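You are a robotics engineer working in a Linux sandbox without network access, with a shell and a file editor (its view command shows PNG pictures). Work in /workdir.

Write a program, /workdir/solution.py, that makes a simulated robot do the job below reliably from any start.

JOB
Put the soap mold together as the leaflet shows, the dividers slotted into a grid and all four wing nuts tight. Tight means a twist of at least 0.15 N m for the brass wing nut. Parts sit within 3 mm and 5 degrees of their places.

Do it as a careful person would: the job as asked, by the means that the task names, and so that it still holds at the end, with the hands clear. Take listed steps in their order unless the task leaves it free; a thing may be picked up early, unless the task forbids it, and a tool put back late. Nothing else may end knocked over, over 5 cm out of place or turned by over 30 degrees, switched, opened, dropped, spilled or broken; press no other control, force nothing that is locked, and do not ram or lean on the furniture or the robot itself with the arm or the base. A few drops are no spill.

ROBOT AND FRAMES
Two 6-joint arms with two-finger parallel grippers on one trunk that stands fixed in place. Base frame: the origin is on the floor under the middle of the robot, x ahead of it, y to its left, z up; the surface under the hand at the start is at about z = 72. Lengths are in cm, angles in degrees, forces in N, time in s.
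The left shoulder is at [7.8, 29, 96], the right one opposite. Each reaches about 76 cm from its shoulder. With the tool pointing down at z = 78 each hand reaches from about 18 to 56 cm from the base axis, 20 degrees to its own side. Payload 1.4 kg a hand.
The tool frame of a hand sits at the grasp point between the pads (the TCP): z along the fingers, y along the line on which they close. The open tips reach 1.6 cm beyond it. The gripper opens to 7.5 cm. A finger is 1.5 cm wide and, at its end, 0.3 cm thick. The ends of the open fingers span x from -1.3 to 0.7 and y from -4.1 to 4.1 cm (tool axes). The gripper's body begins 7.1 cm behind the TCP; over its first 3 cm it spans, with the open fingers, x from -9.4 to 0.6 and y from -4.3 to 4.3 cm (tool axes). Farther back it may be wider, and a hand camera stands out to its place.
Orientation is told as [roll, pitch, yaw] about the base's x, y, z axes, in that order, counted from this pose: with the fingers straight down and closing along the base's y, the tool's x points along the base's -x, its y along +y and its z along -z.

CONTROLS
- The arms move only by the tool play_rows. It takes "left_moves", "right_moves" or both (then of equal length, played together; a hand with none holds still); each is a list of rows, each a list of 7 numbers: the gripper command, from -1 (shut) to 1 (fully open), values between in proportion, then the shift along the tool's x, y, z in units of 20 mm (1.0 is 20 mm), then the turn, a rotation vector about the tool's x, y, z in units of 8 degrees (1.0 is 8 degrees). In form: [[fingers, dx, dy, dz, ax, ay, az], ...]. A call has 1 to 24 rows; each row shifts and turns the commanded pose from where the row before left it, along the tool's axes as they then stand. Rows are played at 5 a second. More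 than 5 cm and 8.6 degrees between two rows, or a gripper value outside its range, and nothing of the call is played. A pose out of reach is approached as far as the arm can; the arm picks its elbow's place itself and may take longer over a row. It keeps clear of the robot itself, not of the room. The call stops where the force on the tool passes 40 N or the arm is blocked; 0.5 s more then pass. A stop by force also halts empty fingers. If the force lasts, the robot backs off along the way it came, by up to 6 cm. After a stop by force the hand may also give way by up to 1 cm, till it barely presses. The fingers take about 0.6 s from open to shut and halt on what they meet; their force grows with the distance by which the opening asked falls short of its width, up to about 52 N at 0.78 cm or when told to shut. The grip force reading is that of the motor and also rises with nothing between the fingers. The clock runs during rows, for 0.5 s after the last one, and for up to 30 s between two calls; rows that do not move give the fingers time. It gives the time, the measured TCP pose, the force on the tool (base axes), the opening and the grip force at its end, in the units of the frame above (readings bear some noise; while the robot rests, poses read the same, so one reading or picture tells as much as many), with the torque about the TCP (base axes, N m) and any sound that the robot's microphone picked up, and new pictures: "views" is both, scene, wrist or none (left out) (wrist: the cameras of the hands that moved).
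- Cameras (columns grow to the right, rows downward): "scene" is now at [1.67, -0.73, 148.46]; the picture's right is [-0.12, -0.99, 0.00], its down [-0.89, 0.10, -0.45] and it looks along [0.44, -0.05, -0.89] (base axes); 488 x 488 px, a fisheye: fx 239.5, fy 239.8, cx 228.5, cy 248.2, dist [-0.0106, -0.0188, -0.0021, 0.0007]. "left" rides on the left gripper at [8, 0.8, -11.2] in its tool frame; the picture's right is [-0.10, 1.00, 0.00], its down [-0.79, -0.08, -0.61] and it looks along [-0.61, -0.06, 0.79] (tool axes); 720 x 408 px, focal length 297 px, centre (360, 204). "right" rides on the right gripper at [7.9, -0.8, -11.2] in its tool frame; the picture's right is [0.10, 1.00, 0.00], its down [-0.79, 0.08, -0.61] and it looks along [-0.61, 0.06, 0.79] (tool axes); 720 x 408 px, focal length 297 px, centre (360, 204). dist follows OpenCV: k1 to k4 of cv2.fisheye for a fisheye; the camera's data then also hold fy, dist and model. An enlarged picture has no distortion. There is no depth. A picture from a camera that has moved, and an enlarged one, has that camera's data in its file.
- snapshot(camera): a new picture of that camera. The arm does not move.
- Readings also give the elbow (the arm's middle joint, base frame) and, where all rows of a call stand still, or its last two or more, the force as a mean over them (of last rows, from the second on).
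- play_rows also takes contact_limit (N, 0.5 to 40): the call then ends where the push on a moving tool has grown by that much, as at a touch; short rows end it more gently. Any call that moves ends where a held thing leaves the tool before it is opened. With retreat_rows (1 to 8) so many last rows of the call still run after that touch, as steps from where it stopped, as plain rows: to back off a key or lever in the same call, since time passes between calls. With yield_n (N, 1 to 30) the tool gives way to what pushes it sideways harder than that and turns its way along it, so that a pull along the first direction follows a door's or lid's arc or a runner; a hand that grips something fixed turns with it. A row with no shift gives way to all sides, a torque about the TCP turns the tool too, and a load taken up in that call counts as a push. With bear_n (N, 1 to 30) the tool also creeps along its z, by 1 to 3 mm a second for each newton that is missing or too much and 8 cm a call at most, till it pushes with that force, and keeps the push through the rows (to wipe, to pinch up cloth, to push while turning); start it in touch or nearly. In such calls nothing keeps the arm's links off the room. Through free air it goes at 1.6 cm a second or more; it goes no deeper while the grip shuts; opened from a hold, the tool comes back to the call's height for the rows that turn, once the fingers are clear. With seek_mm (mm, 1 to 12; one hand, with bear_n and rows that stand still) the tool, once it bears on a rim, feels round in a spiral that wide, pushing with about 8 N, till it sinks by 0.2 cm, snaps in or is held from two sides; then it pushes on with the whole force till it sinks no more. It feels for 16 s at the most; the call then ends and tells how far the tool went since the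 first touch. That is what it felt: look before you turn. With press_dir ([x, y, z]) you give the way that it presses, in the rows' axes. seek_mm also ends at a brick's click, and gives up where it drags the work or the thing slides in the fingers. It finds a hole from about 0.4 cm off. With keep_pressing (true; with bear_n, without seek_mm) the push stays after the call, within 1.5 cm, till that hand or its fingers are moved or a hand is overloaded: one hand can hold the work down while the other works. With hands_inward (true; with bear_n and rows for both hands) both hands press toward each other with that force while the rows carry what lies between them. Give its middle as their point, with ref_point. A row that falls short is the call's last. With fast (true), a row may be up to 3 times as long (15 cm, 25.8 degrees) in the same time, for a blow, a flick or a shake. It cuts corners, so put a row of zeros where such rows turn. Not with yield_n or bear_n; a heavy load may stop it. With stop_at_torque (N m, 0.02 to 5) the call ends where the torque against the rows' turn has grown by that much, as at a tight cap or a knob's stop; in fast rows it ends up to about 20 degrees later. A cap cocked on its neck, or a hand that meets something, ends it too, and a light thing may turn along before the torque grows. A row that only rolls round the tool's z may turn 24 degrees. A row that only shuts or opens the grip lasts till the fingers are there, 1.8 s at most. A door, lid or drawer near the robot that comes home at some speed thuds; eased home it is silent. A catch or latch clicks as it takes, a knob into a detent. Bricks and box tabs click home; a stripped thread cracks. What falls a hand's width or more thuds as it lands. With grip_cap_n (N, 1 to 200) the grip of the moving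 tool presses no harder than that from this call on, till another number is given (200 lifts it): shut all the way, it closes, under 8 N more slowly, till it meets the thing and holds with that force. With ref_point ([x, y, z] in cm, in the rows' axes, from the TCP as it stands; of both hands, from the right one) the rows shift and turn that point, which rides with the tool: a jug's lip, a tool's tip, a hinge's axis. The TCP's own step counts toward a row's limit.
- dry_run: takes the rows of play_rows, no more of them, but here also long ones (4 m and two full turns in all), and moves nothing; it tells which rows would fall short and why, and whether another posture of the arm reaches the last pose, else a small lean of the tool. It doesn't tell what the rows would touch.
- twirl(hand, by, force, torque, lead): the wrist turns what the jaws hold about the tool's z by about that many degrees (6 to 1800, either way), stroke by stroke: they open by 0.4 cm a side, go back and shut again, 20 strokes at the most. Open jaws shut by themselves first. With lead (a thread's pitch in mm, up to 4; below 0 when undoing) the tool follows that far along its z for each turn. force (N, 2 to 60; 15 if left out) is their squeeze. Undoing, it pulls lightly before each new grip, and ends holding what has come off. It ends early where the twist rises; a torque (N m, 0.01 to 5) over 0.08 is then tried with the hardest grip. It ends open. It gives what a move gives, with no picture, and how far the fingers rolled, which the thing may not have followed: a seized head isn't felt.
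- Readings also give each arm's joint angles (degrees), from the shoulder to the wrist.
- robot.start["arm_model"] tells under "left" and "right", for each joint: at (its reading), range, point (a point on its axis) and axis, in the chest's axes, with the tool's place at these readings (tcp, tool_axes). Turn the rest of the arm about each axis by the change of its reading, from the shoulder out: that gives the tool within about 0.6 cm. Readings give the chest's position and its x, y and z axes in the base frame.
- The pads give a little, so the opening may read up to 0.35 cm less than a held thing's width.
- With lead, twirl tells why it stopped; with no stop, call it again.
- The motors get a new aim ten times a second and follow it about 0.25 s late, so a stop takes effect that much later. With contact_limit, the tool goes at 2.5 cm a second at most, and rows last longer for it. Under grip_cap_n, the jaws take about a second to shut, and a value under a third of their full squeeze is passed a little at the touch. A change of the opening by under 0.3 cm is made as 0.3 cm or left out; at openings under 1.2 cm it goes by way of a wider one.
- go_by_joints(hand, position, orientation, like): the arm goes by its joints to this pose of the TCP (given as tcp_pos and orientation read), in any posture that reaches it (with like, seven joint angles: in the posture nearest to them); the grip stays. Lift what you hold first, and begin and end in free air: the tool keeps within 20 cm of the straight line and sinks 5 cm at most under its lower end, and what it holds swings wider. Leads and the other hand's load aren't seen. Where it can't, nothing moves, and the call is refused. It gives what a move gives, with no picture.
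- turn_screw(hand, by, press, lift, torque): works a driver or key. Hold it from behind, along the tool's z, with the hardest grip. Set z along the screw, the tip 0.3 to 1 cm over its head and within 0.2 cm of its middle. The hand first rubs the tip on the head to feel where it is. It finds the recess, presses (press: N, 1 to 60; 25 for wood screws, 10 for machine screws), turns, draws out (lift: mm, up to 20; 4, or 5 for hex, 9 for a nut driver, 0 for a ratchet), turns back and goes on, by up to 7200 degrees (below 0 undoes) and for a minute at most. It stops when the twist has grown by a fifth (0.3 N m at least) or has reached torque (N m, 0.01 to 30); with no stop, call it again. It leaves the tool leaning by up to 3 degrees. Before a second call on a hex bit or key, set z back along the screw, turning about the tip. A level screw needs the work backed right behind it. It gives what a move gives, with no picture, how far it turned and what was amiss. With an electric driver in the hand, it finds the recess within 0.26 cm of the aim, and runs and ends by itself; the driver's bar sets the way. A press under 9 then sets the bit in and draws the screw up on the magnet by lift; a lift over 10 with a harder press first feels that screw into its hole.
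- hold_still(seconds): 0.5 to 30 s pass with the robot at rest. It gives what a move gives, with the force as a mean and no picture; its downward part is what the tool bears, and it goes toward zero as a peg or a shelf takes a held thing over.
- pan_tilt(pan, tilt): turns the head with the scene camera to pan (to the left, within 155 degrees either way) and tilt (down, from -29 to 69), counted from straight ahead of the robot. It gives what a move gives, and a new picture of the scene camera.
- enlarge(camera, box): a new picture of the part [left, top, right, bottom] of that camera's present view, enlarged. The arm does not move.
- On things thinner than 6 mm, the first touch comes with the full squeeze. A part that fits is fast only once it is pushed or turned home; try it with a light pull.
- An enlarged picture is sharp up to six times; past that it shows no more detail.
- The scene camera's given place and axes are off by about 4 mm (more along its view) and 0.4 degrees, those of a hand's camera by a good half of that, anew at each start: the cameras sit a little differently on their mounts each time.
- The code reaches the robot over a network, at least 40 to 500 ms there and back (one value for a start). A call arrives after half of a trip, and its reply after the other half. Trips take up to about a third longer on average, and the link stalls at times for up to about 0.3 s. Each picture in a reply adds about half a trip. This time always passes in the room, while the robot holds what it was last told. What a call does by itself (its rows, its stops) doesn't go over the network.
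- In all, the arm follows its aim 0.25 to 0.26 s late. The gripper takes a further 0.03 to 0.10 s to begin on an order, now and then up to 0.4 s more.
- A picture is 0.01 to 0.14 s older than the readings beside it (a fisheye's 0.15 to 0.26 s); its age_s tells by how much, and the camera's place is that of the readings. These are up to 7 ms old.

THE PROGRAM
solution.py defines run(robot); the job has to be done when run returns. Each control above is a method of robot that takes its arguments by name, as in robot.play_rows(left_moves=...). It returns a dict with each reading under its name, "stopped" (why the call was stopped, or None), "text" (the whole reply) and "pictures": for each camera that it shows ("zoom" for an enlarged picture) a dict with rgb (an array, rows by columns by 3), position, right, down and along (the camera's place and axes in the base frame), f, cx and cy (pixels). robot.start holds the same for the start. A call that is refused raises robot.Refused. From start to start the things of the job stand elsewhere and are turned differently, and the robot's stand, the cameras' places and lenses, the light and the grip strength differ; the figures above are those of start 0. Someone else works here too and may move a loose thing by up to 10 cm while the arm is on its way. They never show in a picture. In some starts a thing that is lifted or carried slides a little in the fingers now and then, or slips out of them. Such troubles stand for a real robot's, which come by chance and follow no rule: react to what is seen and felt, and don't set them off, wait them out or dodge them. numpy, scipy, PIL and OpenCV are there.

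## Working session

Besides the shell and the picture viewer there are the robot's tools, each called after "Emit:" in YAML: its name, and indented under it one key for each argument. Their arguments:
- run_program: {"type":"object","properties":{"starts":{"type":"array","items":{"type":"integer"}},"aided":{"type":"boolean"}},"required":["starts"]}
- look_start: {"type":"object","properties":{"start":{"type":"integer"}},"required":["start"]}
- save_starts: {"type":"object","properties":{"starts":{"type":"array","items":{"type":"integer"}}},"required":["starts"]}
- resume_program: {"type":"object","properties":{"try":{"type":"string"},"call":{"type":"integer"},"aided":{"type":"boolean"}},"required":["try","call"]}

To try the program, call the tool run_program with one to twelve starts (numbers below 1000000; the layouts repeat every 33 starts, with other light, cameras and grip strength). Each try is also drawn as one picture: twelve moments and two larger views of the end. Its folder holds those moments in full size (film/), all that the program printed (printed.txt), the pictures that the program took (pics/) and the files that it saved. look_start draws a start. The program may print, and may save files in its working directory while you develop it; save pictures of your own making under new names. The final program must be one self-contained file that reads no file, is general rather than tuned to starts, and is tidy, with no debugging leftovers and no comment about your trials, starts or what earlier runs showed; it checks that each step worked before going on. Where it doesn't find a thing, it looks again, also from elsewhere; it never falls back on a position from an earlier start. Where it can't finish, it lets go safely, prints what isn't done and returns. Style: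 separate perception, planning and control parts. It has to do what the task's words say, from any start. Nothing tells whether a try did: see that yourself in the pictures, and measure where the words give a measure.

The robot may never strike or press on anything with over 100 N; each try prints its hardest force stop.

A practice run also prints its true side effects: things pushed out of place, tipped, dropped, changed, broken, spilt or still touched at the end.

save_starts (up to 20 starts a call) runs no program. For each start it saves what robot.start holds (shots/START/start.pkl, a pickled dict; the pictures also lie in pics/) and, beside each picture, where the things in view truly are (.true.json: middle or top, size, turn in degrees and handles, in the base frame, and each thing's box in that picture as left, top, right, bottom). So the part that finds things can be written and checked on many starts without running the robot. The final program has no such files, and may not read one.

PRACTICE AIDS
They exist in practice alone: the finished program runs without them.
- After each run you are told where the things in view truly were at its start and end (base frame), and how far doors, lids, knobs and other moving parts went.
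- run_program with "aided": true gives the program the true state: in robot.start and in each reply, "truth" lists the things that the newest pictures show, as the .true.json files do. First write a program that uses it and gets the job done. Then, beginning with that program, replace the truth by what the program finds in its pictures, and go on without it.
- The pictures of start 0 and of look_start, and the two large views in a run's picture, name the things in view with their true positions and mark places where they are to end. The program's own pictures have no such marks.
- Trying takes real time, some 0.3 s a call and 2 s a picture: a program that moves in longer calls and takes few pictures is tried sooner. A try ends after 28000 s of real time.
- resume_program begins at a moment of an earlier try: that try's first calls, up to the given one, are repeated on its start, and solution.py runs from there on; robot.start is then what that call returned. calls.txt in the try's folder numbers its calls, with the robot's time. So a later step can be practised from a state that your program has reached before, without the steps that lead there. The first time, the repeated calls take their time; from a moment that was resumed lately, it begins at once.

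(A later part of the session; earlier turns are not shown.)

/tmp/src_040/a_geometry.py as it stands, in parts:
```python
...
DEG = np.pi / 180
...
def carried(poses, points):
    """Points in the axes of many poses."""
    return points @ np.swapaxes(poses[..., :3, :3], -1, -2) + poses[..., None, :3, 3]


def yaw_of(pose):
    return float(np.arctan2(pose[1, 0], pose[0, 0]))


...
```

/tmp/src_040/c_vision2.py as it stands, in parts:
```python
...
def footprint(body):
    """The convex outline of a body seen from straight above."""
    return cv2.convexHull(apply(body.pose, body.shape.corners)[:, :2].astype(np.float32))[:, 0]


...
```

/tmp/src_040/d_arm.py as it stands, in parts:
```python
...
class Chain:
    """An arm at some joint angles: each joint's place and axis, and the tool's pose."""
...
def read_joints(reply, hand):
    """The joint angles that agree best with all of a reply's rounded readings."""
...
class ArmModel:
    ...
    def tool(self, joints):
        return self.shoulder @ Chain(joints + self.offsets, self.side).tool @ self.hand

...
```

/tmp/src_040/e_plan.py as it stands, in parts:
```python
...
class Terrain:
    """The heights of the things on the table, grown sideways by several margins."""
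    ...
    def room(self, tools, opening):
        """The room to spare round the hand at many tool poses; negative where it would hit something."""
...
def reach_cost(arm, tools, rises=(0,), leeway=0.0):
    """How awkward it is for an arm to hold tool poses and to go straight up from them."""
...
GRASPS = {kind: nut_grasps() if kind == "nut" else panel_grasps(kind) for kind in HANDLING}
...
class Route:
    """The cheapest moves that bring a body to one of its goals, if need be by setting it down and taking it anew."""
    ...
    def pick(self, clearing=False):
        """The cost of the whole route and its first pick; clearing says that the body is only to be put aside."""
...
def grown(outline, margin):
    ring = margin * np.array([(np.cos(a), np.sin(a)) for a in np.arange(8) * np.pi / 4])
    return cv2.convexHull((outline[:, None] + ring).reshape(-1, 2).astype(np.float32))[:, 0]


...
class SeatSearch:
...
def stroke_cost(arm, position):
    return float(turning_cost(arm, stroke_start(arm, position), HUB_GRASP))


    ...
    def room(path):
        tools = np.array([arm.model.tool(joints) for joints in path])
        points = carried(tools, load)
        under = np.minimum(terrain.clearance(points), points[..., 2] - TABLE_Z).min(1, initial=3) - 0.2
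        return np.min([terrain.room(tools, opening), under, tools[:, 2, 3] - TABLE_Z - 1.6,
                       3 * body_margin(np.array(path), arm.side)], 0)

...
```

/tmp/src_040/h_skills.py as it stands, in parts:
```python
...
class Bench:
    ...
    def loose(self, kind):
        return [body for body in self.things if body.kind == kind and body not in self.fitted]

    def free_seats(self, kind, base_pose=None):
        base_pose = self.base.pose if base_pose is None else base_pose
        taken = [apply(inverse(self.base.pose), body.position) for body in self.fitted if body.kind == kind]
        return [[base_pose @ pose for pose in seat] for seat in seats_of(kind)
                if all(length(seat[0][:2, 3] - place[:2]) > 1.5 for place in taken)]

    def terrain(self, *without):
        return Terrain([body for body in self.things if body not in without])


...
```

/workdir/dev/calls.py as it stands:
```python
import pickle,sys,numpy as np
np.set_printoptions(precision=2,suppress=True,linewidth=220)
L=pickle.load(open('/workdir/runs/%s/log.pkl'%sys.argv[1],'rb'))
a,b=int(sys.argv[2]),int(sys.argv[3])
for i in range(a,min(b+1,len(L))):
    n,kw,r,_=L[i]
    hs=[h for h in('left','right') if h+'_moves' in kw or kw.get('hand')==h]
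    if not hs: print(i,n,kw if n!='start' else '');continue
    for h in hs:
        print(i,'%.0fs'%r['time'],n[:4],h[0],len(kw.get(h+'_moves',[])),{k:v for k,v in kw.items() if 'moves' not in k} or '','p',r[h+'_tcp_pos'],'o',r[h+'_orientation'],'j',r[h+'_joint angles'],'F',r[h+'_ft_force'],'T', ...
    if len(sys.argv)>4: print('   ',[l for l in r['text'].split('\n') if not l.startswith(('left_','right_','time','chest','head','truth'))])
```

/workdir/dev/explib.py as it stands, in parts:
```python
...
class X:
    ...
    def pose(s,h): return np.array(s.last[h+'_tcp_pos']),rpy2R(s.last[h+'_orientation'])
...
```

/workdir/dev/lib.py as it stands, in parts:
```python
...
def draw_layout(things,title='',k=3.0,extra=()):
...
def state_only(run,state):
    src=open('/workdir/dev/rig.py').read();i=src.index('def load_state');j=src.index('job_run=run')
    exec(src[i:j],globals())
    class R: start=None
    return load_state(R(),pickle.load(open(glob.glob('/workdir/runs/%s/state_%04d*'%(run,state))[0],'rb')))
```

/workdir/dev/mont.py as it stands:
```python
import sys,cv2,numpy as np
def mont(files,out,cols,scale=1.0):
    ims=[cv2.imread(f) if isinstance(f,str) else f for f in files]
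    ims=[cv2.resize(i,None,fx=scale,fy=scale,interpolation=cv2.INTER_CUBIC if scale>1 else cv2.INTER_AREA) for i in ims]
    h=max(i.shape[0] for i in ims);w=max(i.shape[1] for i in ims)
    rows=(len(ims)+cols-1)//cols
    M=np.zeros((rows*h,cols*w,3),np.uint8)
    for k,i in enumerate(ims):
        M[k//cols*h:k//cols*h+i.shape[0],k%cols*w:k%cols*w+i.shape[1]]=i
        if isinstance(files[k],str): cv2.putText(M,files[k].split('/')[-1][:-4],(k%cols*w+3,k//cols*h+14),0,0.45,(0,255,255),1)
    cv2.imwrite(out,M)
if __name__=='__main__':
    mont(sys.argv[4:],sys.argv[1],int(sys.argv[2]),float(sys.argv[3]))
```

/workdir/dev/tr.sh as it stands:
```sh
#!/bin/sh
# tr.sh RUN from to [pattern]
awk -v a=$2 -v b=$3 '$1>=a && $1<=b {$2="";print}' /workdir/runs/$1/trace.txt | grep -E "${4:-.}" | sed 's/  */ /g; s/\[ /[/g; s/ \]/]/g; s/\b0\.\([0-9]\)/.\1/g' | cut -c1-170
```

```bash
cd /workdir; cat > dev/hist.py <<'EOF'
import pickle,sys,numpy as np
L=pickle.load(open('/workdir/runs/%s/log.pkl'%sys.argv[1],'rb'))
last={}
for i,(n,kw,r,_) in enumerate(L):
    ts=[t for t in r.get('truth',[]) or [] if sys.argv[2] in t['name']]
    for t in ts:
        key=tuple(np.round(t['centre'],0))+(t.get('tilt'),)
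        if key not in last and (len(sys.argv)<4 or int(sys.argv[3])<=i<=int(sys.argv[4])):
            print(i,n,t['name'],t['centre'],t['yaw'],t.get('tilt'))
        last[key]=1
EOF
python3 dev/hist.py 040_start34 'short mold'; python3 dev/hist.py 040_start42 'bar' 360 380;  python3 dev/hist.py 040_start36 'short mold' 150 180; python3 dev/calls.py 040_start36 168 171 v; ls runs/040_start42 | grep look_03[67]; sed -n 1,25p runs/040_start34/trace.txt | cut -c1-150
```

```text
0 start short mold wall [76.3, -38.8, 74.5] -8.0 0
0 start short mold wall [44.5, -53.0, 74.5] 7.0 0
94 play_rows short mold wall [44.7, -54.2, 74.5] 7.0 27
95 play_rows short mold wall [44.9, -55.8, 72.7] 7.0 90
360 play_rows dark clamp bar [34.8, -11.1, 80.0] -178.0 0
370 play_rows dark clamp bar [85.0, 62.0, 72.6] 22.0 0
168 play_rows short mold wall [30.7, 32.0, 74.5] 79.0 1
169 play_rows short mold wall [30.8, 32.0, 76.6] 79.0 1
170 play_rows short mold wall [27.2, 32.1, 72.7] 84.0 90
168 335s play l 1 {'grip_cap_n': 200} p [30.95, 31.46, 76.37] o [2.2, 4.6, 84.4] j [-15.2, 23.5, 0.0, 133.7, 26.5, 86.4, 69.0] F [0.4, -0.4, 1.3] T [-0.07, 0.03, -0.01] w 1.33 51.4 
    ["left joints allow a turn about the tool's z of: [200.0, -40.0]"]
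169 336s play l 3  p [31.1, 31.48, 78.41] o [2.2, 4.7, 84.4] j [-15.2, 19.8, 0.0, 132.3, 31.6, 86.4, 69.0] F [1.3, -0.3, -3.6] T [0.0, -0.02, 0.04] w 1.33 51.1 
    ["left joints allow a turn about the tool's z of: [200.0, -40.0]"]
170 338s play l 21  p [31.3, 31.34, 87.22] o [2.0, 4.6, 84.2] j [-14.8, 7.2, 0.0, 123.4, 52.9, 86.4, 69.3] F [-1.2, 0.6, -1.4] T [0.04, -0.04, -0.06] w 0.0 39.3 stopped in row 6 (left hand): the held thing left the tool; the commanded pose is now the measured one
    ["left joints allow a turn about the tool's z of: [200.0, -40.0]", 'stopped in row 6 (left hand): the held thing left the tool; the commanded pose is now the measured one']
171 339s play l 1  p [31.3, 31.38, 87.21] o [1.9, 4.6, 84.3] j [-14.9, 7.2, 0.0, 123.4, 52.8, 86.4, 69.2] F [0.3, -0.1, 0.0] T [0.01, -0.02, -0.04] w 1.21 0.2 
    ["left joints allow a turn about the tool's z of: [200.0, -40.0]"]
look_0364_0.jpg
look_0364_1.jpg
look_0368_0.jpg
look_0368_1.jpg
5 6s   grooves 4.16
5 6s   grooves -5.44
5 6s   grooves 1.14
5 6s   grooves -1.01
13 44s survey {} []
13 44s plan long wall 1.55 [53.61  8.52 74.5 ]
17 72s   inspect 0.8
17 72s   grooves 3.36
17 72s take left long wall [-0.01  0.01  0.    0.    0.    0.05] skew [0. 0. 0.]
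18 76s   down [ 0.05 -0.06 -0.1 ] [ 0.09 -0.09  0.08  0.06]
19 77s   shut 2.16 [ 0.05 -0.03 -0.1 ]
21 79s   held 0.85 [-0.06 -0.01 -0.1   0.02  0.69  0.05] ([52.8, 8.1, 75.4], -5.0, 2)
25 90s   touch 0.54 0.18 [-4.6, 1.3, 9.4]
25 90s   set [-0.05  0.01  0.18  0.01  0.34 -0.07]
29 93s   inspect 0.75
29 93s   grooves 2.88
29 93s   lies [ 0.06  0.05  0.    0.    0.   -0.21]
29 93s   true ([32.8, 31.2, 74.5], 100.0, 0)
29 93s plan nut 1.99 [35.48  6.58 72.75]
34 110s   inspect 0.43
34 110s take right nut [-0.04  0.05 -0.   -0.07  2.69  1.7 ] skew [0. 0. 0.]
36 114s   down [-0.06 -0.14  0.02] [-0.02  0.22 -0.18 -0.15]
37 116s   shut 0.99 [ 0.01 -0.2   0.17]
40 117s   held 0.45 [ 0.1  -0.18  0.01  0.97 -2.46 -2.46] ([35.3, 6.4, 74.6], -175.0, 91)
43 125s   touch 0.6 0.24 [-1.3, -0.5, 2.0]
```

```bash
cd /workdir; sh dev/tr.sh 040_start34 70 100 'plan|take|true|studs|drawn|base'; python3 dev/calls.py 040_start34 88 96; python3 dev/mont.py /tmp/m.png 2 1 runs/040_start42/look_0368_0.jpg runs/040_start42/look_0368_1.jpg
```

```text
74 true ([38.7, 43.3, 73.0], 19.0, 0)
74 plan nut 2.24 [38.66 -5. 72.74]
79 take right nut [-.03 -.23 .01 -6.36 .59 1.77] skew [0. 0. 0.]
97 true ([27.4, -32.2, 73.0], -132.0, 0)
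88 enlarge {'camera': 'right', 'box': [249, 98, 484, 231]}
89 217s play r 24  p [32.13, -25.56, 85.0] o [-22.3, 30.5, -49.4] j [-0.4, 45.9, 0.0, 87.4, 83.4, 83.9, 40.9] F [5.3, 0.2, -2.4] T [0.02, -0.04, 0.03] w 0.93 50.4 
90 222s play r 20  p [27.97, -32.87, 76.58] o [-57.6, -1.3, -147.4] j [-33.1, 55.1, 0.0, 106.4, 73.9, 70.4, 104.6] F [-2.1, 0.7, 1.5] T [0.01, 0.01, 0.08] w 0.93 49.6 
91 223s play r 3  p [28.36, -32.88, 74.76] o [-57.6, -0.5, -147.7] j [-33.0, 58.8, 0.0, 104.5, 71.9, 69.6, 104.2] F [-1.2, -1.2, 1.5] T [0.01, 0.06, 0.02] w 0.93 49.8 
92 225s play r 5  p [28.38, -32.84, 74.36] o [-58.3, -0.3, -147.5] j [-33.0, 60.2, 0.0, 103.5, 72.1, 69.6, 103.7] F [-1.3, -2.4, 5.4] T [-0.08, -0.01, 0.05] w 0.93 50.0 
93 227s play r 1  p [28.31, -32.86, 74.46] o [-58.7, -0.5, -147.5] j [-33.1, 60.3, 0.0, 103.4, 72.7, 69.6, 103.6] F [-1.3, -0.1, 0.9] T [-0.01, 0.07, -0.02] w 1.62 0.1 
94 229s play r 7  p [29.55, -34.57, 74.73] o [-58.6, -0.3, -147.7] j [-34.6, 62.1, 0.0, 97.4, 77.0, 70.5, 102.8] F [-1.8, 2.1, 1.3] T [-0.06, -0.01, -0.04] w 1.62 0.1 
95 230s play r 3  p [30.22, -35.53, 77.92] o [-58.9, -0.2, -147.9] j [-35.3, 58.2, 0.0, 95.6, 83.0, 70.9, 102.3] F [1.1, -0.1, -2.4] T [-0.02, -0.02, -0.06] w 1.62 0.0 
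96 snapshot {'camera': 'right'}
```

View /tmp/m.png

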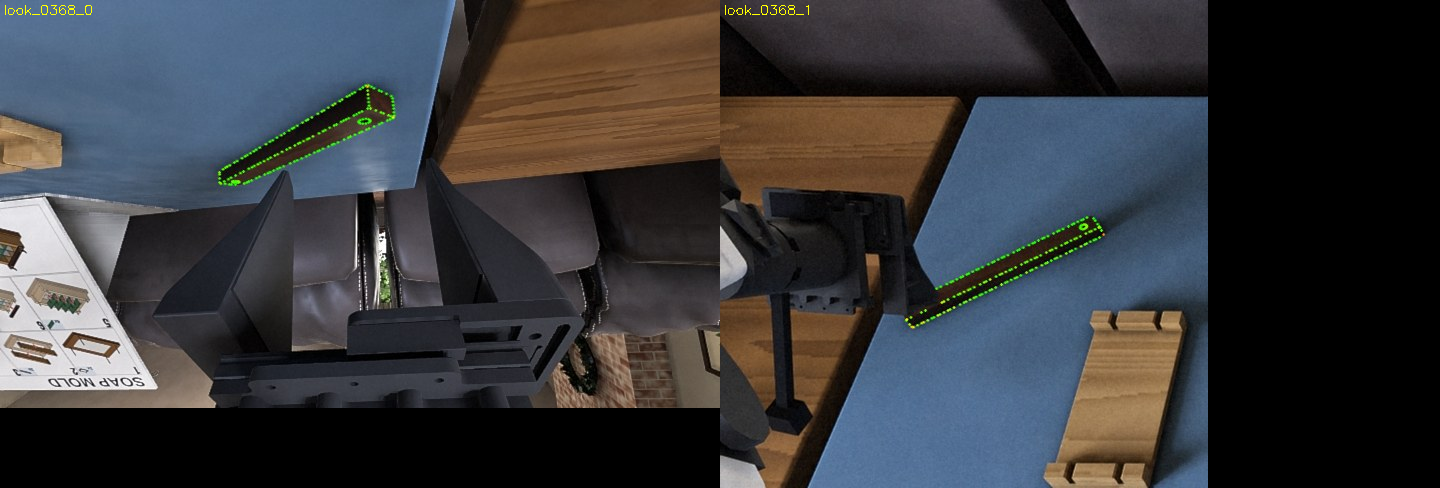

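```bash
cd /workdir; sed -n 1,80p dev/lib.py; python3 - <<'EOF'
import sys;sys.path.insert(0,'dev')
from lib import *
import pickle
L=pickle.load(open('runs/040_start34/log.pkl','rb'))
for i in (90,92,93,94,95):
    r=L[i][2];q=read_joints(r,'right');c=Chain(q,-1)
    print(i,c.places.round(1).tolist(),c.tool[:3,3].round(1),c.tool[:3,2].round(2), r['right_elbow'])
    print([ (t['centre'],t['tilt']) for t in r.get('truth',[]) if 'short mold' in t['name']])
EOF
```

```text
import glob,pickle,json,sys,time,os
_src=''.join(open(f).read() for f in sorted(glob.glob('/workdir/dev/src/*.py')))
open('/tmp/_built.py','w').write(_src)
exec(compile(_src,'/tmp/_built.py','exec'))
np.set_printoptions(precision=2,suppress=True,linewidth=200)
KIND={'long mold wall':'long wall','short mold wall':'short wall','dark clamp bar':'bar','long white divider':'white divider','short green divider':'green divider'}
def nut_lying(c,yaw):
    ax=np.array([np.cos(yaw),np.sin(yaw),0]); return frame(np.array([c[0],c[1],72.75])-0.95*ax,np.column_stack([np.cross(Z,ax),Z,ax]))
def truth_bodies(T):
    out=[]
    for t in T:
        c=t['centre'];y=t['yaw']*DEG
        if t['name'] in KIND: out.append(Body(KIND[t['name']],flat(*c,y)))
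        elif 'nut' in t['name']: out.append(Body('nut',nut_lying(c,y-np.pi/2)))
        elif 'base' in t['name']: out.append(Body('base',flat(c[0],c[1],72,y+np.pi/2)))
        elif 'narrow' in t['name']: out.append(Body('white rack',flat(c[0],c[1],72,y+np.pi/2)))
        elif 'wide' in t['name']: out.append(Body('green rack',flat(c[0],c[1],72,y+np.pi/2)))
    return out
def overlay(view,targets,scenery=(),k=2,gap=4.0,score=True):
    im=cv2.resize(view.rgb.astype(np.uint8)[...,::-1],None,fx=k,fy=k,interpolation=cv2.INTER_CUBIC)
    e=Edges(view,targets,scenery,gap)
    if len(e.owner):
        s=e.scores(1).max(1)
        for p,q in zip(e.pixels,s):
            c=tuple(int(v) for v in np.rint(((p+.5)*k-.5)*16))
            cv2.circle(im,c,14 if k>1 else 8,(0,int(255*min(1,q*2)),int(255*min(1,2-2*q))) if score else (255,0,255),-1,cv2.LINE_AA,4)
    return im
sys.path.insert(0,'/workdir/dev')
from mont import mont
def start0():
    L=pickle.load(open('/workdir/runs/008_start0/log.pkl','rb'))
    B=[b for b in truth_bodies(L[0][2]['truth'])]
    return B+[Body('base',flat(55,-2,72)),Body('white rack',flat(49.5,31.6,72,2*DEG)),Body('green rack',flat(46.2,-27.2,72,5*DEG))]

def read_tool(r,h): return frame(r[h+'_tcp_pos'],tool_rotation(r[h+'_orientation']))
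def wrist_view(r,h,key=None):
    return View(r['pictures'][key or h],blockers=gripper_bodies(read_tool(r,h),r[h+'_grip_width']))
def tw(a,b): return twist_between(a,b)*[1,1,1,57.3,57.3,57.3]
def draw_layout(things,title='',k=3.0,extra=()):
    W,H=int(150*k),int(92*k)
    im=np.full((H,W,3),235,np.uint8)
    f=lambda p:np.rint(np.column_stack([(72-p[:,1])*k,(97-p[:,0])*k])*16).astype(np.int32)
    for s in (1,-1):
        for r in (49,61): cv2.circle(im,tuple(int(v) for v in f(np.array([[6,30*s]]))[0]),int(r*k*16),(190,190,190),1,cv2.LINE_AA,4)
    col={'base':(60,110,160),'long wall':(60,170,230),'short wall':(30,140,255),'bar':(40,40,80),'nut':(0,0,255),'white divider':(255,255,255),'green divider':(0,160,0),'leaflet':(200,180,180),'white rack':(150,150,150),'green rack':(150,150,150)}
    for b in things:
        cv2.fillConvexPoly(im,f(footprint(b)),col[b.kind],cv2.LINE_AA,4)
        if b.kind.endswith('wall'):
            p=f(apply(b.pose,[(0,0,0),(0,-2.5,0)]));cv2.line(im,tuple(map(int,p[0])),tuple(map(int,p[1])),(0,0,0),1,cv2.LINE_AA,4)
        if b.kind=='nut':
            p=f(apply(b.pose,[(0,0,0),(0,0,4)]));cv2.line(im,tuple(map(int,p[0])),tuple(map(int,p[1])),(0,0,0),1,cv2.LINE_AA,4)
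    for b in extra: cv2.polylines(im,[f(footprint(b))],True,(200,0,200),1,cv2.LINE_AA,4)
    cv2.putText(im,title,(4,14),0,.5,(0,0,0),1,cv2.LINE_AA);cv2.rectangle(im,(0,0),(W-1,H-1),(0,0,0))
    return im
def layouts():
    return {k:[Body(a,p) for a,p in v] for k,v in pickle.load(open('/workdir/dev/layouts.pkl','rb')).items()}

from PIL import Image
def pic_groups(run):
    g={}
    for f in sorted(glob.glob(run+'/pics/*.png'),key=lambda f:int(os.path.basename(f).split('_')[0])):
        n,c=os.path.basename(f)[:-4].split('_');g.setdefault(int(n),{})[c]=f
    return list(g.values())
def load_pic(f):
    d=json.load(open(f[:-4]+'.json'));d['rgb']=np.array(Image.open(f).convert('RGB'));return d
class Replay:
    def __init__(s,run):
        run='/workdir/runs/'+run;s.L=pickle.load(open(run+'/log.pkl','rb'));s.G=pic_groups(run);s.i=0;s.g=0;s.start=s.L[0][2]
    def __getattr__(s,name):
        def call(**kw):
            s.i+=1;n,k,r,_=s.L[s.i];assert n==name,(s.i,n,name);r=dict(r)
            if n in('snapshot','enlarge','pan_tilt') or k.get('views'):
                s.g+=1;r['pictures']={c:load_pic(f) for c,f in s.G[s.g].items()}
            return r
        return call
def replay_calib(run):
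    robot=Replay(run);rig=Rig(robot)
    rig.follow({a:spaced(a.side,[a.joints,posture(PARKED,a.side)],3.5) for a in rig.arms})
    rig.aim_head();V=rig.overview();things=survey(V)
    sights=calibrate(rig,things,V)
90 [[6.0, -30.0, 96.0], [7.7, -31.1, 96.0], [25.8, -42.9, 111.1], [37.1, -50.3, 89.8], [32.0, -47.0, 85.6], [32.0, -47.0, 85.6]] [ 28.  -32.9  76.6] [-0.47  0.7  -0.54] [25.8, -42.9, 111.1]
[([76.3, -38.8, 74.5], 0), ([44.5, -53.0, 74.5], 0)]
92 [[6.0, -30.0, 96.0], [7.7, -31.1, 96.0], [26.9, -43.6, 109.1], [37.5, -50.5, 87.2], [32.3, -47.1, 83.1], [32.3, -47.1, 83.1]] [ 28.4 -32.8  74.4] [-0.46  0.72 -0.52] [26.9, -43.59, 109.09]
[([76.3, -38.8, 74.5], 0), ([44.5, -53.0, 74.5], 0)]
93 [[6.0, -30.0, 96.0], [7.7, -31.1, 96.0], [26.9, -43.6, 109.1], [37.5, -50.5, 87.3], [32.3, -47.1, 83.2], [32.3, -47.1, 83.2]] [ 28.3 -32.9  74.5] [-0.46  0.72 -0.52] [26.9, -43.59, 109.09]
[([76.3, -38.8, 74.5], 0), ([44.5, -53.0, 74.5], 0)]
94 [[6.0, -30.0, 96.0], [7.6, -31.1, 96.0], [26.9, -44.4, 108.3], [38.5, -52.4, 87.4], [33.5, -48.9, 83.4], [33.5, -48.9, 83.4]] [ 29.5 -34.6  74.7] [-0.46  0.72 -0.52] [26.89, -44.41, 108.3]
[([76.3, -38.8, 74.5], 0), ([44.7, -54.2, 74.5], 27)]
95 [[6.0, -30.0, 96.0], [7.6, -31.2, 96.0], [25.9, -44.1, 109.9], [39.1, -53.5, 90.6], [34.1, -49.9, 86.5], [34.1, -49.9, 86.5]] [ 30.2 -35.5  77.9] [-0.46  0.72 -0.52] [25.9, -44.1, 109.9]
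[([76.3, -38.8, 74.5], 0), ([44.9, -55.8, 72.7], 90)]
```

```bash
cd /workdir; ls runs/040_start34/film | head -30; ls runs/040_start34/pics | head -50 | tr '\n' ' '; python3 dev/mont.py /tmp/m.png 3 1 $(ls runs/040_start34/film/* | sed -n 6,11p)
```

```text
00_0s.png
01_28s.png
02_69s.png
03_91s.png
04_114s.png
05_142s.png
06_160s.png
07_193s.png
08_229s.png
09_269s.png
10_318s.png
11_365s.png
000_left.json 000_left.png 000_right.json 000_right.png 000_scene.json 000_scene.png 002_scene.json 002_scene.png 003_zoom.json 003_zoom.png 004_zoom.json 004_zoom.png 005_zoom.json 005_zoom.png 006_left.json 006_left.png 006_right.json 006_right.png 008_left.json 008_left.png 008_right.json 008_right.png 009_left.json 009_left.png 009_right.json 009_right.png 011_left.json 011_left.png 011_right.json 011_right.png 012_left.json 012_left.png 012_right.json 012_right.png 014_left.json 014_left.png 014_right.json 014_right.png 015_left.json 015_left.png 015_right.json 015_right.png 017_left.json 017_left.png 017_right.json 017_right.png 021_left.json 021_left.png 022_zoom.json 022_zoom.png 
```

View /tmp/m.png

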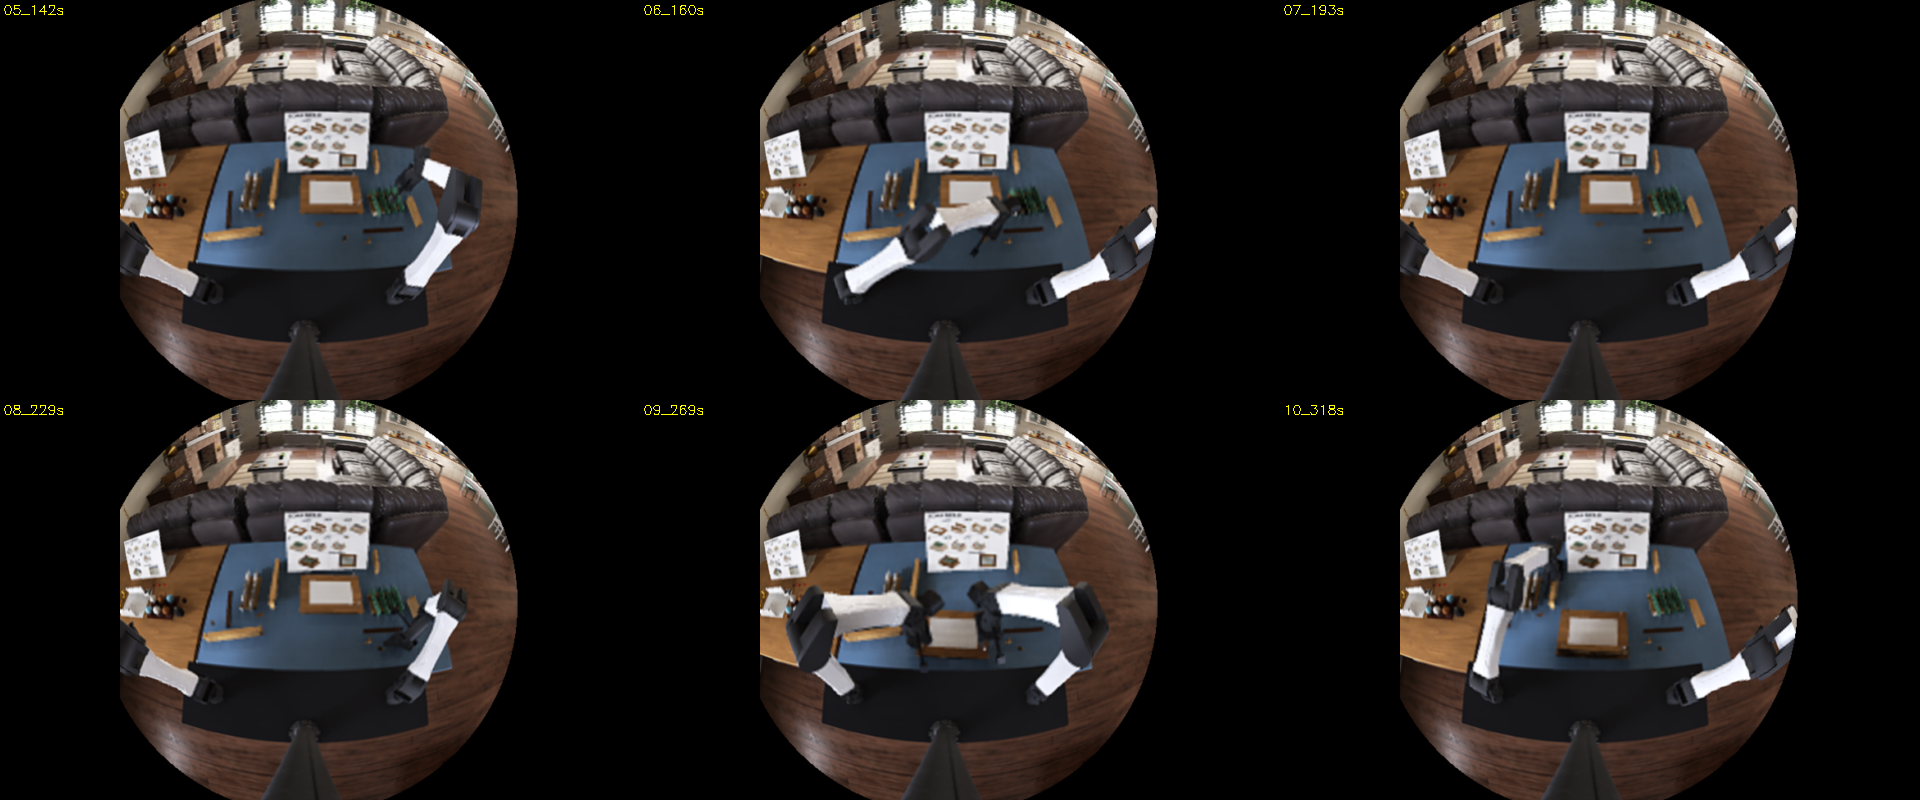

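```bash
cd /workdir; sed -n 80,140p dev/lib.py; ls runs/040_start45/state*; cat dev/ed.py; cat dev/t20.py
```

```text
    sights=calibrate(rig,things,V)
    return robot,rig,things,V,sights

def offline(run,state,n,hand):
    """rig and bench from a saved state, with the readings of call n; pictures by call number"""
    run='/workdir/runs/'+run
    src=open('/workdir/dev/rig.py').read();i=src.index('def load_state');j=src.index('def run(')
    exec(src[i:j],globals())
    L=pickle.load(open(run+'/log.pkl','rb'));G=pic_groups(run);g=0;P={}
    for k,(name,kw,r,_) in enumerate(L):
        if k and (name in('snapshot','enlarge','pan_tilt') or kw.get('views')): g+=1;P[k]=G[g]
    class R:
        start=L[0][2];k=n
        def snapshot(s,**kw):
            s.k+=1;return {'pictures':{c:load_pic(f) for c,f in P[s.k].items()}}
        enlarge=snapshot
    rig,bench=load_state(R(),pickle.load(open(glob.glob(run+'/state_%04d*'%state)[0],'rb')))
    for k in range(state+1,n+1):
        if 'left_joint angles' in L[k][2]: rig._read(L[k][2])
    for a in rig.arms: a.trim=np.eye(4)
    return rig,bench,rig.arms[hand=='right'],L
def truth_at(L,n,name):
    for k in range(n,0,-1):
        T=[t for t in L[k][2].get('truth',[]) if name in t['name']]
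        if T: return T
def state_only(run,state):
    src=open('/workdir/dev/rig.py').read();i=src.index('def load_state');j=src.index('job_run=run')
    exec(src[i:j],globals())
    class R: start=None
    return load_state(R(),pickle.load(open(glob.glob('/workdir/runs/%s/state_%04d*'%(run,state))[0],'rb')))
runs/040_start45/state_0013_calibrated.pkl
runs/040_start45/state_0049_drawn.pkl
runs/040_start45/state_0068_long_wall.pkl
runs/040_start45/state_0119_long_wall.pkl
runs/040_start45/state_0138_short_wall.pkl
runs/040_start45/state_0176_short_wall.pkl
runs/040_start45/state_0205_white_divider.pkl
runs/040_start45/state_0237_white_divider.pkl
runs/040_start45/state_0261_green_divider.pkl
runs/040_start45/state_0280_green_divider.pkl
runs/040_start45/state_0298_green_divider.pkl
runs/040_start45/state_0316_green_divider.pkl
runs/040_start45/state_0333_bar.pkl
runs/040_start45/state_0353_bar.pkl
runs/040_start45/state_0373_nut.pkl
runs/040_start45/state_0469_tight.pkl
runs/040_start45/state_0558_nut.pkl
runs/040_start45/state_0655_tight.pkl
def sub(f,a,b):
    f='/workdir/dev/src/'+{'a':'a_geometry','b':'b_models','c':'c_vision','c2':'c_vision2','d':'d_arm','e':'e_plan','f':'f_control','g':'g_calib','h':'h_skills','i':'i_job'}[f]+'.py' if len(f)<3 else f
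    s=open(f).read(); assert s.count(a)==1,(f,a,s.count(a)); open(f,'w').write(s.replace(a,b))
def between(f,a,z,b):
    """replace from the start of a up to (not including) z"""
    f='/workdir/dev/src/'+{'a':'a_geometry','b':'b_models','c':'c_vision','c2':'c_vision2','d':'d_arm','e':'e_plan','f':'f_control','g':'g_calib','h':'h_skills','i':'i_job'}[f]+'.py' if len(f)<3 else f
    s=open(f).read(); assert s.count(a)==1,(f,a,s.count(a)); i=s.index(a); j=s.index(z,i+1) if z else len(s); open(f,'w').write(s[:i]+b+s[j:])
from lib import *
class FakeArm:
    def __init__(s,hand):
        s.hand,s.side=hand,HANDS[hand];s.model=ArmModel(s.side);s.joints=posture(PARKED,s.side);s.load=None;s.width=s.opening=4
    tool=property(lambda s:s.model.tool(s.joints))
LOG=[];EXTRA=[]
def report(*a):
    if a[0]=='TROUBLE': LOG.append('TROUBLE %s'%a[1])
    if a[0]=='plan': report.cost=a[2]
save_state=short=true_of=lambda *a:None
import lib;lib.report=report;lib.save_state=lib.short=lib.true_of=short
class M:
    quality=lambda s,*a:1
class FakeHands:
    def __init__(s,arms,bench): s.arms,s.bench=arms,bench
    def fly(s,a,q): way_through_air(a,s.bench.terrain(a.load),q);a.joints=q
    def park(s,a):
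        if np.abs(a.joints-posture(PARKED,a.side)).max()>.01: s.fly(a,posture(PARKED,a.side))
    def travel(s,a,tool):
        for o in s.arms:
            if o is not a: s.park(o)
        s.fly(a,a.model.joints_for(tool))
    def look(s,*a,**k): return M()
    def up(s,a,tool):
        for lean in (.5,1,3):
            q=a.model.joints_for(shifted(tool,3.5*unit(Z-lean*tool[:3,2])))
            if joint_margin(q)>0: break
        else: LOG.append('NO BACKOFF');q=a.model.joints_for(tool)
        a.joints=q
    def take(s,p):
        a,b=p.arm,p.body;a.opening=a.width=p.opening;t=p.tool
        s.travel(a,p.before(t))
        a.load,a.hold=b,inverse(p.grasp);a.opening=a.width=HANDLING[b.kind].thickness;a.joints=a.model.joints_for(shifted(t,Z*2))
        s.note='%s:%s c%.1f t%.0f%s'%(a.hand[0].upper(),b.kind[:5],report.cost,angle_between(t[:3,2],-Z)/DEG,' skew%s'%np.rint(p.skew/DEG).astype(int) if p.skew.any() else '')
        s.n=getattr(s,'n',0)+1;s.odd=p.skew.any() or report.cost>(4 if b.kind=='nut' else 1.5)
        return True
    def set_down(s,a,rest,grasp):
        b=a.load;tool=resting_tools(b.kind,rest[None],grasp[None])[0,0]
        if s.odd or b.kind!='nut': LOG.append(s.note+'>')
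        s.travel(a,shifted(tool,Z*2));a.load=None;b.pose=rest;s.up(a,tool);EXTRA.append(Body(b.kind,rest))
    def fit_in(s,a,goal):
        b=a.load;tool=goal@inverse(a.hold)
        if s.odd: LOG.append(s.note)
        s.travel(a,shifted(tool,Z*(HANDLING[b.kind].level+1.3)));a.load=None;b.pose=goal;s.bench.fitted.append(b);s.up(a,tool)
    start_nut=fit_in
    def tighten(s,a,nut):
        tool=stroke_start(a,nut.position)@HUB_GRASP;s.travel(a,shifted(tool,Z*2.5))
    def draw_base(s,goal):
        base=s.bench.base
        for a in s.arms: s.park(a)
        G={a:stud_grasp(a,s.bench.terrain(base),base,goal) for a in s.arms}
        for a,(c,g) in G.items(): s.fly(a,a.model.joints_for(shifted(base.pose@g,Z*5)))
        LOG.append('draw %s->%s c%s'%(base.position[:2].round(),goal[:2,3].round(),[round(float(c),1) for c,g in G.values()]))
        base.pose=goal;EXTRA.append(Body('base',goal))
        for a,(c,g) in G.items(): a.joints=a.model.joints_for(shifted(goal@g,Z*5.5))
class R:
    class Refused(Exception):pass
def simulate(things):
    job=Job.__new__(Job);job.arms=[FakeArm(h) for h in HANDS];job.bench=Bench(things);job.hands=FakeHands(job.arms,job.bench)
    job.pick=None;job.false_leads=[];job.get_bearings=lambda:None
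    class rig: robot=R
    job.rig=rig
    def rec(t): raise RuntimeError(t)
    job.recover=rec
    try: job.run()
    except (RuntimeError,Trouble) as e: LOG.append('FAIL %s %s'%(e,[(b.kind,b.position[:2].round()) for a in job.arms for b in [a.load] if b]))
    return job
if __name__=='__main__':
  LL=layouts();ims=[]
  for s in map(int,sys.argv[1:]):
    t0=time.time();things=LL[s];orig=[Body(b.kind,b.pose) for b in things];LOG.clear();EXTRA.clear()
    job=simulate(things)
    print(s,'%.0fs'%(time.time()-t0),getattr(job.hands,'n',0),'picks',' | '.join(LOG),flush=True)
    ims.append(draw_layout(orig,str(s),extra=EXTRA))
  mont(ims,'/tmp/m%s.png'%sys.argv[1],4)
```

```bash
cd /workdir/dev; cat > t50.py <<'EOF'
from lib import *
rig,bench=state_only('040_start45',655)
print(bench.base.position,yaw_of(bench.base.pose)/DEG)
for b in bench.things:
    if b.kind=='nut': print(b.position,b.pose[2,2].round(2),b in bench.fitted)
for b in bench.loose('nut'):
    seats=bench.free_seats('nut')
    r=Route(rig.arms,b,sum(seats,[]),bench.terrain(b),None,[grown(footprint(bench.base),3)])
    print(r.finish.round(1));print(r.pick()[0]);print(r.holding.round(1),np.isfinite(r.resting).sum())
for s in bench.free_seats('nut'):
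    print(s[0][:3,3],[stroke_cost(a,s[0][:3,3]) for a in rig.arms])
cv2.imwrite('/tmp/m.png',draw_layout(bench.things,k=5))
EOF
python3 t50.py; sh tr.sh 040_start45 13 52 'drawn|base|studs'
```

```text
[34.97  6.77 72.  ] -0.05515759401747319
[43.56 -4.53 80.6 ] 1.0 True
[35.71 29.51 73.13] -0.52 False
[43.58 18.07 80.6 ] 1.0 True
[52.57 32.51 73.13] -0.52 False
[[0.9 0.9 1.1 0.9 0.9 1.1 inf inf inf inf inf inf inf inf inf inf inf inf inf inf inf inf inf inf inf inf inf inf]
 [inf inf inf 0.9 0.9 inf inf inf inf inf inf inf inf inf inf inf inf inf inf inf inf inf inf inf inf inf inf inf]]
inf
[[2.4 2.4 2.4 2.4 2.4 2.4 2.4 2.4 2.4 2.4 2.4 2.4 2.5 2.4 2.4 2.5 2.4 2.4 2.4 2.4 2.4 2.4 2.4 2.5 2.4 inf inf 2.4]
 [2.5 2.5 2.5 2.4 2.4 2.5 2.5 2.5 2.5 2.5 2.5 2.5 2.5 2.5 2.5 2.5 2.5 2.5 2.5 2.5 2.5 2.5 2.5 2.5 2.5 inf inf 2.4]] 1530
[[0.9 0.9 1.1 0.9 0.9 1.1 inf inf inf inf inf inf inf inf inf inf inf inf inf inf inf inf inf inf inf inf inf inf]
 [inf inf inf 0.9 0.9 inf inf inf inf inf inf inf inf inf inf inf inf inf inf inf inf inf inf inf inf inf inf inf]]
inf
[[2.4 2.4 2.4 2.4 2.4 2.4 2.4 2.4 2.4 2.4 2.4 2.4 2.5 2.4 2.4 2.4 2.4 2.4 2.4 2.4 2.4 2.4 2.4 2.4 2.4 inf inf 2.4]
 [2.5 2.5 2.5 2.4 2.4 2.5 2.5 2.5 2.5 2.5 2.5 2.5 2.5 2.5 2.5 2.5 2.5 2.5 2.5 2.5 2.5 2.5 2.5 2.5 2.5 inf inf 2.4]] 1530
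[26.36 -4.52 80.6 ] [0.0, 0.0]
[26.38 18.08 80.6 ] [0.0, inf]
41 studs [.58, .58]
43 drawn [.05 -.02 -.38 .14 -2.41 -.21] [7.0, -.2, -4.1]
43 drawn [-.03 -.01 -.33 -.06 -2.14 -.77] [5.4, 3.2, -3.5]
49 base .73 [.62 .01 0. 0. 0. .27] [.65 -.04 0. 0. 0. .05]
```

View /tmp/m.png

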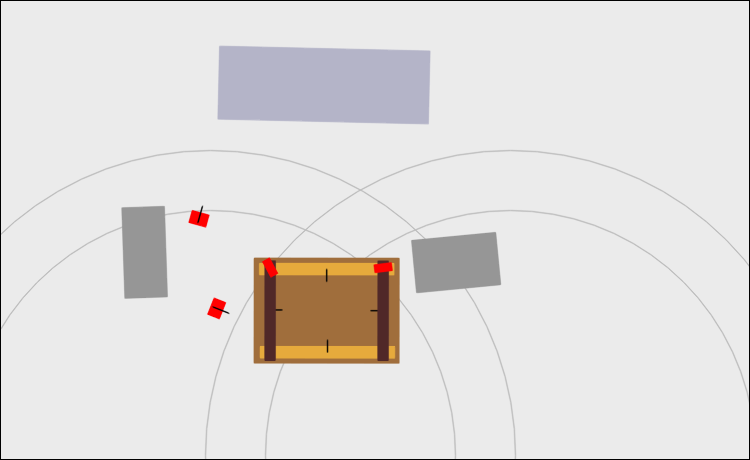

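```bash
cd /workdir/dev; cat > t50.py <<'EOF'
from lib import *
rig,bench=state_only('040_start45',655)
for b in bench.loose('nut'):
    print(b.pose.round(2))
    T=bench.terrain(b)
    for a in rig.arms[:1]:
        for i,g in enumerate(GRASPS['nut']):
            t=b.pose@g
            if t[2,2]>-.3: continue
            print(i,t[:3,2],t[:3,1],reach_cost(a,t[None],(0,2)),[T.room(t[None],o)[0].round(2) for o in (2,2.5,3)],carried(t[None],Terrain.HAND+np.outer(Terrain.SIDES*1.0,Y))[0,:,2].min().round(2))
EOF
python3 t50.py; sh tr.sh 040_start45 470 497
```

```text
[[ 0.93 -0.19 -0.31 35.71]
 [-0.37 -0.48 -0.8  29.51]
 [ 0.    0.86 -0.52 73.13]
 [ 0.    0.    0.    1.  ]]
10 [ 0.19  0.48 -0.86] [0.31 0.8  0.52] [0.] [np.float64(-3.24), np.float64(-3.37), np.float64(-3.5)] 72.47
11 [ 0.19  0.48 -0.86] [-0.31 -0.8  -0.52] [inf] [np.float64(-0.4), np.float64(-0.4), np.float64(-0.4)] 72.47
12 [ 0.42  0.37 -0.83] [0.31 0.8  0.52] [0.] [np.float64(-1.7), np.float64(-1.74), np.float64(-1.87)] 72.41
13 [ 0.42  0.37 -0.83] [-0.31 -0.8  -0.52] [inf] [np.float64(0.1), np.float64(0.1), np.float64(0.1)] 72.41
14 [-0.06  0.56 -0.83] [0.31 0.8  0.52] [0.] [np.float64(-6.35), np.float64(-6.35), np.float64(-6.35)] 72.41
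15 [-0.06  0.56 -0.83] [-0.31 -0.8  -0.52] [inf] [np.float64(-3.39), np.float64(-3.39), np.float64(-3.39)] 72.41
16 [ 0.6   0.25 -0.76] [0.31 0.8  0.52] [0.] [np.float64(-0.48), np.float64(-0.62), np.float64(-0.92)] 72.36
17 [ 0.6   0.25 -0.76] [-0.31 -0.8  -0.52] [inf] [np.float64(0.85), np.float64(0.85), np.float64(0.85)] 72.36
18 [-0.27  0.6  -0.76] [0.31 0.8  0.52] [0.] [np.float64(-6.34), np.float64(-6.34), np.float64(-6.6)] 72.36
19 [-0.27  0.6  -0.76] [-0.31 -0.8  -0.52] [inf] [np.float64(-2.65), np.float64(-2.65), np.float64(-2.65)] 72.36
20 [ 0.72  0.15 -0.68] [0.31 0.8  0.52] [0.03] [np.float64(-0.2), np.float64(-0.2), np.float64(-0.37)] 72.33
21 [ 0.72  0.15 -0.68] [-0.31 -0.8  -0.52] [inf] [np.float64(-1.0), np.float64(-1.0), np.float64(-1.0)] 71.91
22 [-0.42  0.6  -0.68] [0.31 0.8  0.52] [0.96] [np.float64(-7.13), np.float64(-7.13), np.float64(-7.13)] 71.91
23 [-0.42  0.6  -0.68] [-0.31 -0.8  -0.52] [inf] [np.float64(-3.49), np.float64(-3.49), np.float64(-3.49)] 72.33
24 [ 0.81  0.06 -0.58] [0.31 0.8  0.52] [inf] [np.float64(-0.1), np.float64(-0.1), np.float64(-0.12)] 72.29
25 [ 0.81  0.06 -0.58] [-0.31 -0.8  -0.52] [inf] [np.float64(-1.0), np.float64(-1.0), np.float64(-1.0)] 70.21
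26 [-0.55  0.6  -0.58] [0.31 0.8  0.52] [inf] [np.float64(-6.76), np.float64(-6.76), np.float64(-6.76)] 70.21
27 [-0.55  0.6  -0.58] [-0.31 -0.8  -0.52] [inf] [np.float64(-3.97), np.float64(-3.97), np.float64(-3.97)] 72.29
[[ 0.27  0.5   0.83 52.57]
 [ 0.96 -0.14 -0.23 32.51]
 [ 0.    0.86 -0.52 73.13]
 [ 0.    0.    0.    1.  ]]
10 [-0.5   0.14 -0.86] [-0.83  0.23  0.52] [inf] [np.float64(1.3), np.float64(1.3), np.float64(1.3)] 72.47
11 [-0.5   0.14 -0.86] [ 0.83 -0.23 -0.52] [inf] [np.float64(1.3), np.float64(1.3), np.float64(1.3)] 72.47
12 [-0.41  0.38 -0.83] [-0.83  0.23  0.52] [inf] [np.float64(1.3), np.float64(1.3), np.float64(1.3)] 72.41
13 [-0.41  0.38 -0.83] [ 0.83 -0.23 -0.52] [inf] [np.float64(1.3), np.float64(1.3), np.float64(1.3)] 72.41
14 [-0.55 -0.12 -0.83] [-0.83  0.23  0.52] [inf] [np.float64(1.3), np.float64(1.3), np.float64(1.3)] 72.41
15 [-0.55 -0.12 -0.83] [ 0.83 -0.23 -0.52] [inf] [np.float64(1.3), np.float64(1.3), np.float64(1.3)] 72.41
16 [-0.31  0.57 -0.76] [-0.83  0.23  0.52] [inf] [np.float64(1.3), np.float64(1.3), np.float64(1.3)] 72.36
17 [-0.31  0.57 -0.76] [ 0.83 -0.23 -0.52] [inf] [np.float64(1.3), np.float64(1.3), np.float64(1.3)] 72.36
18 [-0.56 -0.33 -0.76] [-0.83  0.23  0.52] [inf] [np.float64(1.13), np.float64(1.18), np.float64(1.18)] 72.36
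19 [-0.56 -0.33 -0.76] [ 0.83 -0.23 -0.52] [inf] [np.float64(1.3), np.float64(1.3), np.float64(1.3)] 72.36
20 [-0.23  0.7  -0.68] [-0.83  0.23  0.52] [inf] [np.float64(1.3), np.float64(1.3), np.float64(1.3)] 72.33
21 [-0.23  0.7  -0.68] [ 0.83 -0.23 -0.52] [inf] [np.float64(-1.0), np.float64(-1.0), np.float64(-1.0)] 71.91
22 [-0.55 -0.49 -0.68] [-0.83  0.23  0.52] [inf] [np.float64(-1.0), np.float64(-1.0), np.float64(-1.0)] 71.91
23 [-0.55 -0.49 -0.68] [ 0.83 -0.23 -0.52] [inf] [np.float64(1.3), np.float64(1.3), np.float64(1.3)] 72.33
24 [-0.14  0.8  -0.58] [-0.83  0.23  0.52] [inf] [np.float64(1.05), np.float64(1.05), np.float64(1.05)] 72.29
25 [-0.14  0.8  -0.58] [ 0.83 -0.23 -0.52] [inf] [np.float64(-1.0), np.float64(-1.0), np.float64(-1.0)] 70.21
26 [-0.53 -0.61 -0.58] [-0.83  0.23  0.52] [inf] [np.float64(-1.9), np.float64(-1.84), np.float64(-1.84)] 70.21
27 [-0.53 -0.61 -0.58] [ 0.83 -0.23 -0.52] [inf] [np.float64(0.48), np.float64(0.48), np.float64(0.48)] 72.29
476 inspect .48
476 take left nut [.09 -.31 .04 .61 -1.67 5.14] skew [0. 0. 0.]
481 down [.45 .14 .06] [-.17 .46 1.01 .09]
482 shut 1.04 [.41 .16 .05]
486 held .49 [.32 -.14 .07 .11 -5.83 5.66] ([28.8, -18.3, 74.5], 135.0, 90)
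490 touch .6 -.37 [-.2, -.4, 2.5]
491 touch .85 -.4 [-1.9, .9, 5.2]
491 set [-.01 .01 -.4 .02 -.35 .01]
496 identify .46 -.52 [1.13 .11 1.12]
496 inspect .46
496 lies [1.13 .11 1.12 4.55 121.51 -14.47]
496 true ([53.1, 31.7, 72.6], 74.0, 120)
496 plan nut 2.99 [69.48 8.85 73.13]
```

```bash
cd /workdir; sh dev/tr.sh 040_start38 14 36; python3 dev/calls.py 040_start38 22 27; python3 dev/hist.py 040_start38 nut 10 36; grep -l "left the tool" runs/*/calls.txt 2>/dev/null | head; python3 - <<'EOF'
import pickle,glob
for f in sorted(glob.glob('/workdir/runs/0[234]*/log.pkl')):
    try: L=pickle.load(open(f,'rb'))
    except Exception: continue
    n=0
    for i,(nm,kw,r,_) in enumerate(L):
        if 'grip_cap_n' in kw: n+=1; g=i
        if 'left the tool' in (r.get('stopped') or ''):
            h='left' if 'left hand' in r['stopped'] else 'right'
            print(f.split('/')[-2],i,'grip no',n,'at',g,'dt %.1f'%(r['time']-L[g][2]['time']),L[g][2][h+'_tcp_pos'],r[h+'_tcp_pos'],r['stopped'][:30],'w',L[g][2][h+'_grip_width'])
EOF
```

```text
17 inspect .51
17 take right nut [-.08 .02 0. -.69 -.3 1.3] skew [0. 0. 0.]
21 down [.09 -.01 -.03] [0. .06 -.15 -.4]
22 shut .91 [.06 -.02 -.02]
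25 held .58 [.15 -.07 .05 1.66 -.28 .78] ([39.8, -4.4, 74.7], -95.0, 89)
26 TROUBLE the nut has slipped out of the fingers
32 lost [('nut', .14), ('nut', .0)] []
32 found 0 nut [33.77 -19.23 72.65] .1
32 found 0 nut [34. -17.33 72.01] 1.0
32 plan nut 2.19 [28.62 1.62 72.73]
36 inspect .49
36 take left nut [.06 -.01 -0. -6.37 2.64 -2.02] skew [0. 0. 0.]
22 69s play r 1 {'grip_cap_n': 200} p [40.65, -3.7, 75.09] o [-5.2, -12.9, 90.1] j [39.0, 45.6, 0.0, 94.8, 27.5, 83.3, -49.7] F [1.1, 1.0, 0.0] T [-0.02, 0.04, 0.02] w 0.91 51.0 
23 70s play r 3  p [40.67, -3.83, 77.08] o [-5.0, -13.1, 89.9] j [38.8, 43.0, 0.0, 94.2, 30.6, 83.0, -49.8] F [-1.6, -1.8, -1.9] T [0.05, -0.04, 0.0] w 0.91 51.6 
24 snapshot {'camera': 'right'}
25 enlarge {'camera': 'right', 'box': [231, 98, 467, 231]}
26 74s play r 24  p [42.78, -24.65, 85.62] o [16.5, -13.8, 45.7] j [3.4, 34.4, 0.0, 88.4, 58.6, 68.7, -44.5] F [2.2, -0.4, 2.3] T [-0.1, -0.04, 0.04] w 0.0 38.6 stopped in row 15 (right hand): the held thing left the tool; the commanded pose is now the measured one
27 75s play r 1  p [42.81, -24.7, 85.64] o [16.4, -13.8, 45.7] j [3.4, 34.4, 0.0, 88.4, 58.5, 68.8, -44.5] F [0.2, 0.1, 0.4] T [0.0, 0.0, 0.0] w 1.2 0.1 
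22 play_rows brass wing nut [39.8, -4.4, 72.8] -95.0 89
23 play_rows brass wing nut [39.8, -4.4, 74.7] -95.0 89
26 play_rows brass wing nut [33.7, -17.7, 73.0] 19.0 4
26 play_rows brass wing nut [33.2, -20.5, 72.7] -11.0 90
27 play_rows brass wing nut [33.8, -17.8, 73.0] 17.0 0
020_start11 77 grip no 7 at 76 dt 5.0 [46.37, -8.55, 79.32] [29.67, -11.6, 79.03] stopped in row 18 (right hand) w 0.59
025_start3 61 grip no 3 at 60 dt 1.4 [31.22, 4.85, 73.28] [31.22, 5.01, 74.24] stopped in row 2 (left hand):  w 1.15
027_start7 108 grip no 5 at 107 dt 0.7 [36.85, -1.69, 74.4] [37.13, -2.23, 75.24] stopped in row 1 (left hand):  w 1.07
036_start13 138 grip no 7 at 136 dt 2.7 [26.83, 32.27, 76.23] [27.1, 31.95, 84.32] stopped in row 5 (left hand):  w 2.17
036_start3 259 grip no 10 at 256 dt 3.3 [62.21, -32.21, 76.66] [61.76, -32.19, 85.19] stopped in row 5 (right hand): w 1.35
040_start36 170 grip no 9 at 168 dt 2.8 [30.95, 31.46, 76.37] [31.3, 31.34, 87.22] stopped in row 6 (left hand):  w 1.33
040_start38 26 grip no 1 at 22 dt 5.5 [40.65, -3.7, 75.09] [42.78, -24.65, 85.62] stopped in row 15 (right hand) w 0.91
```

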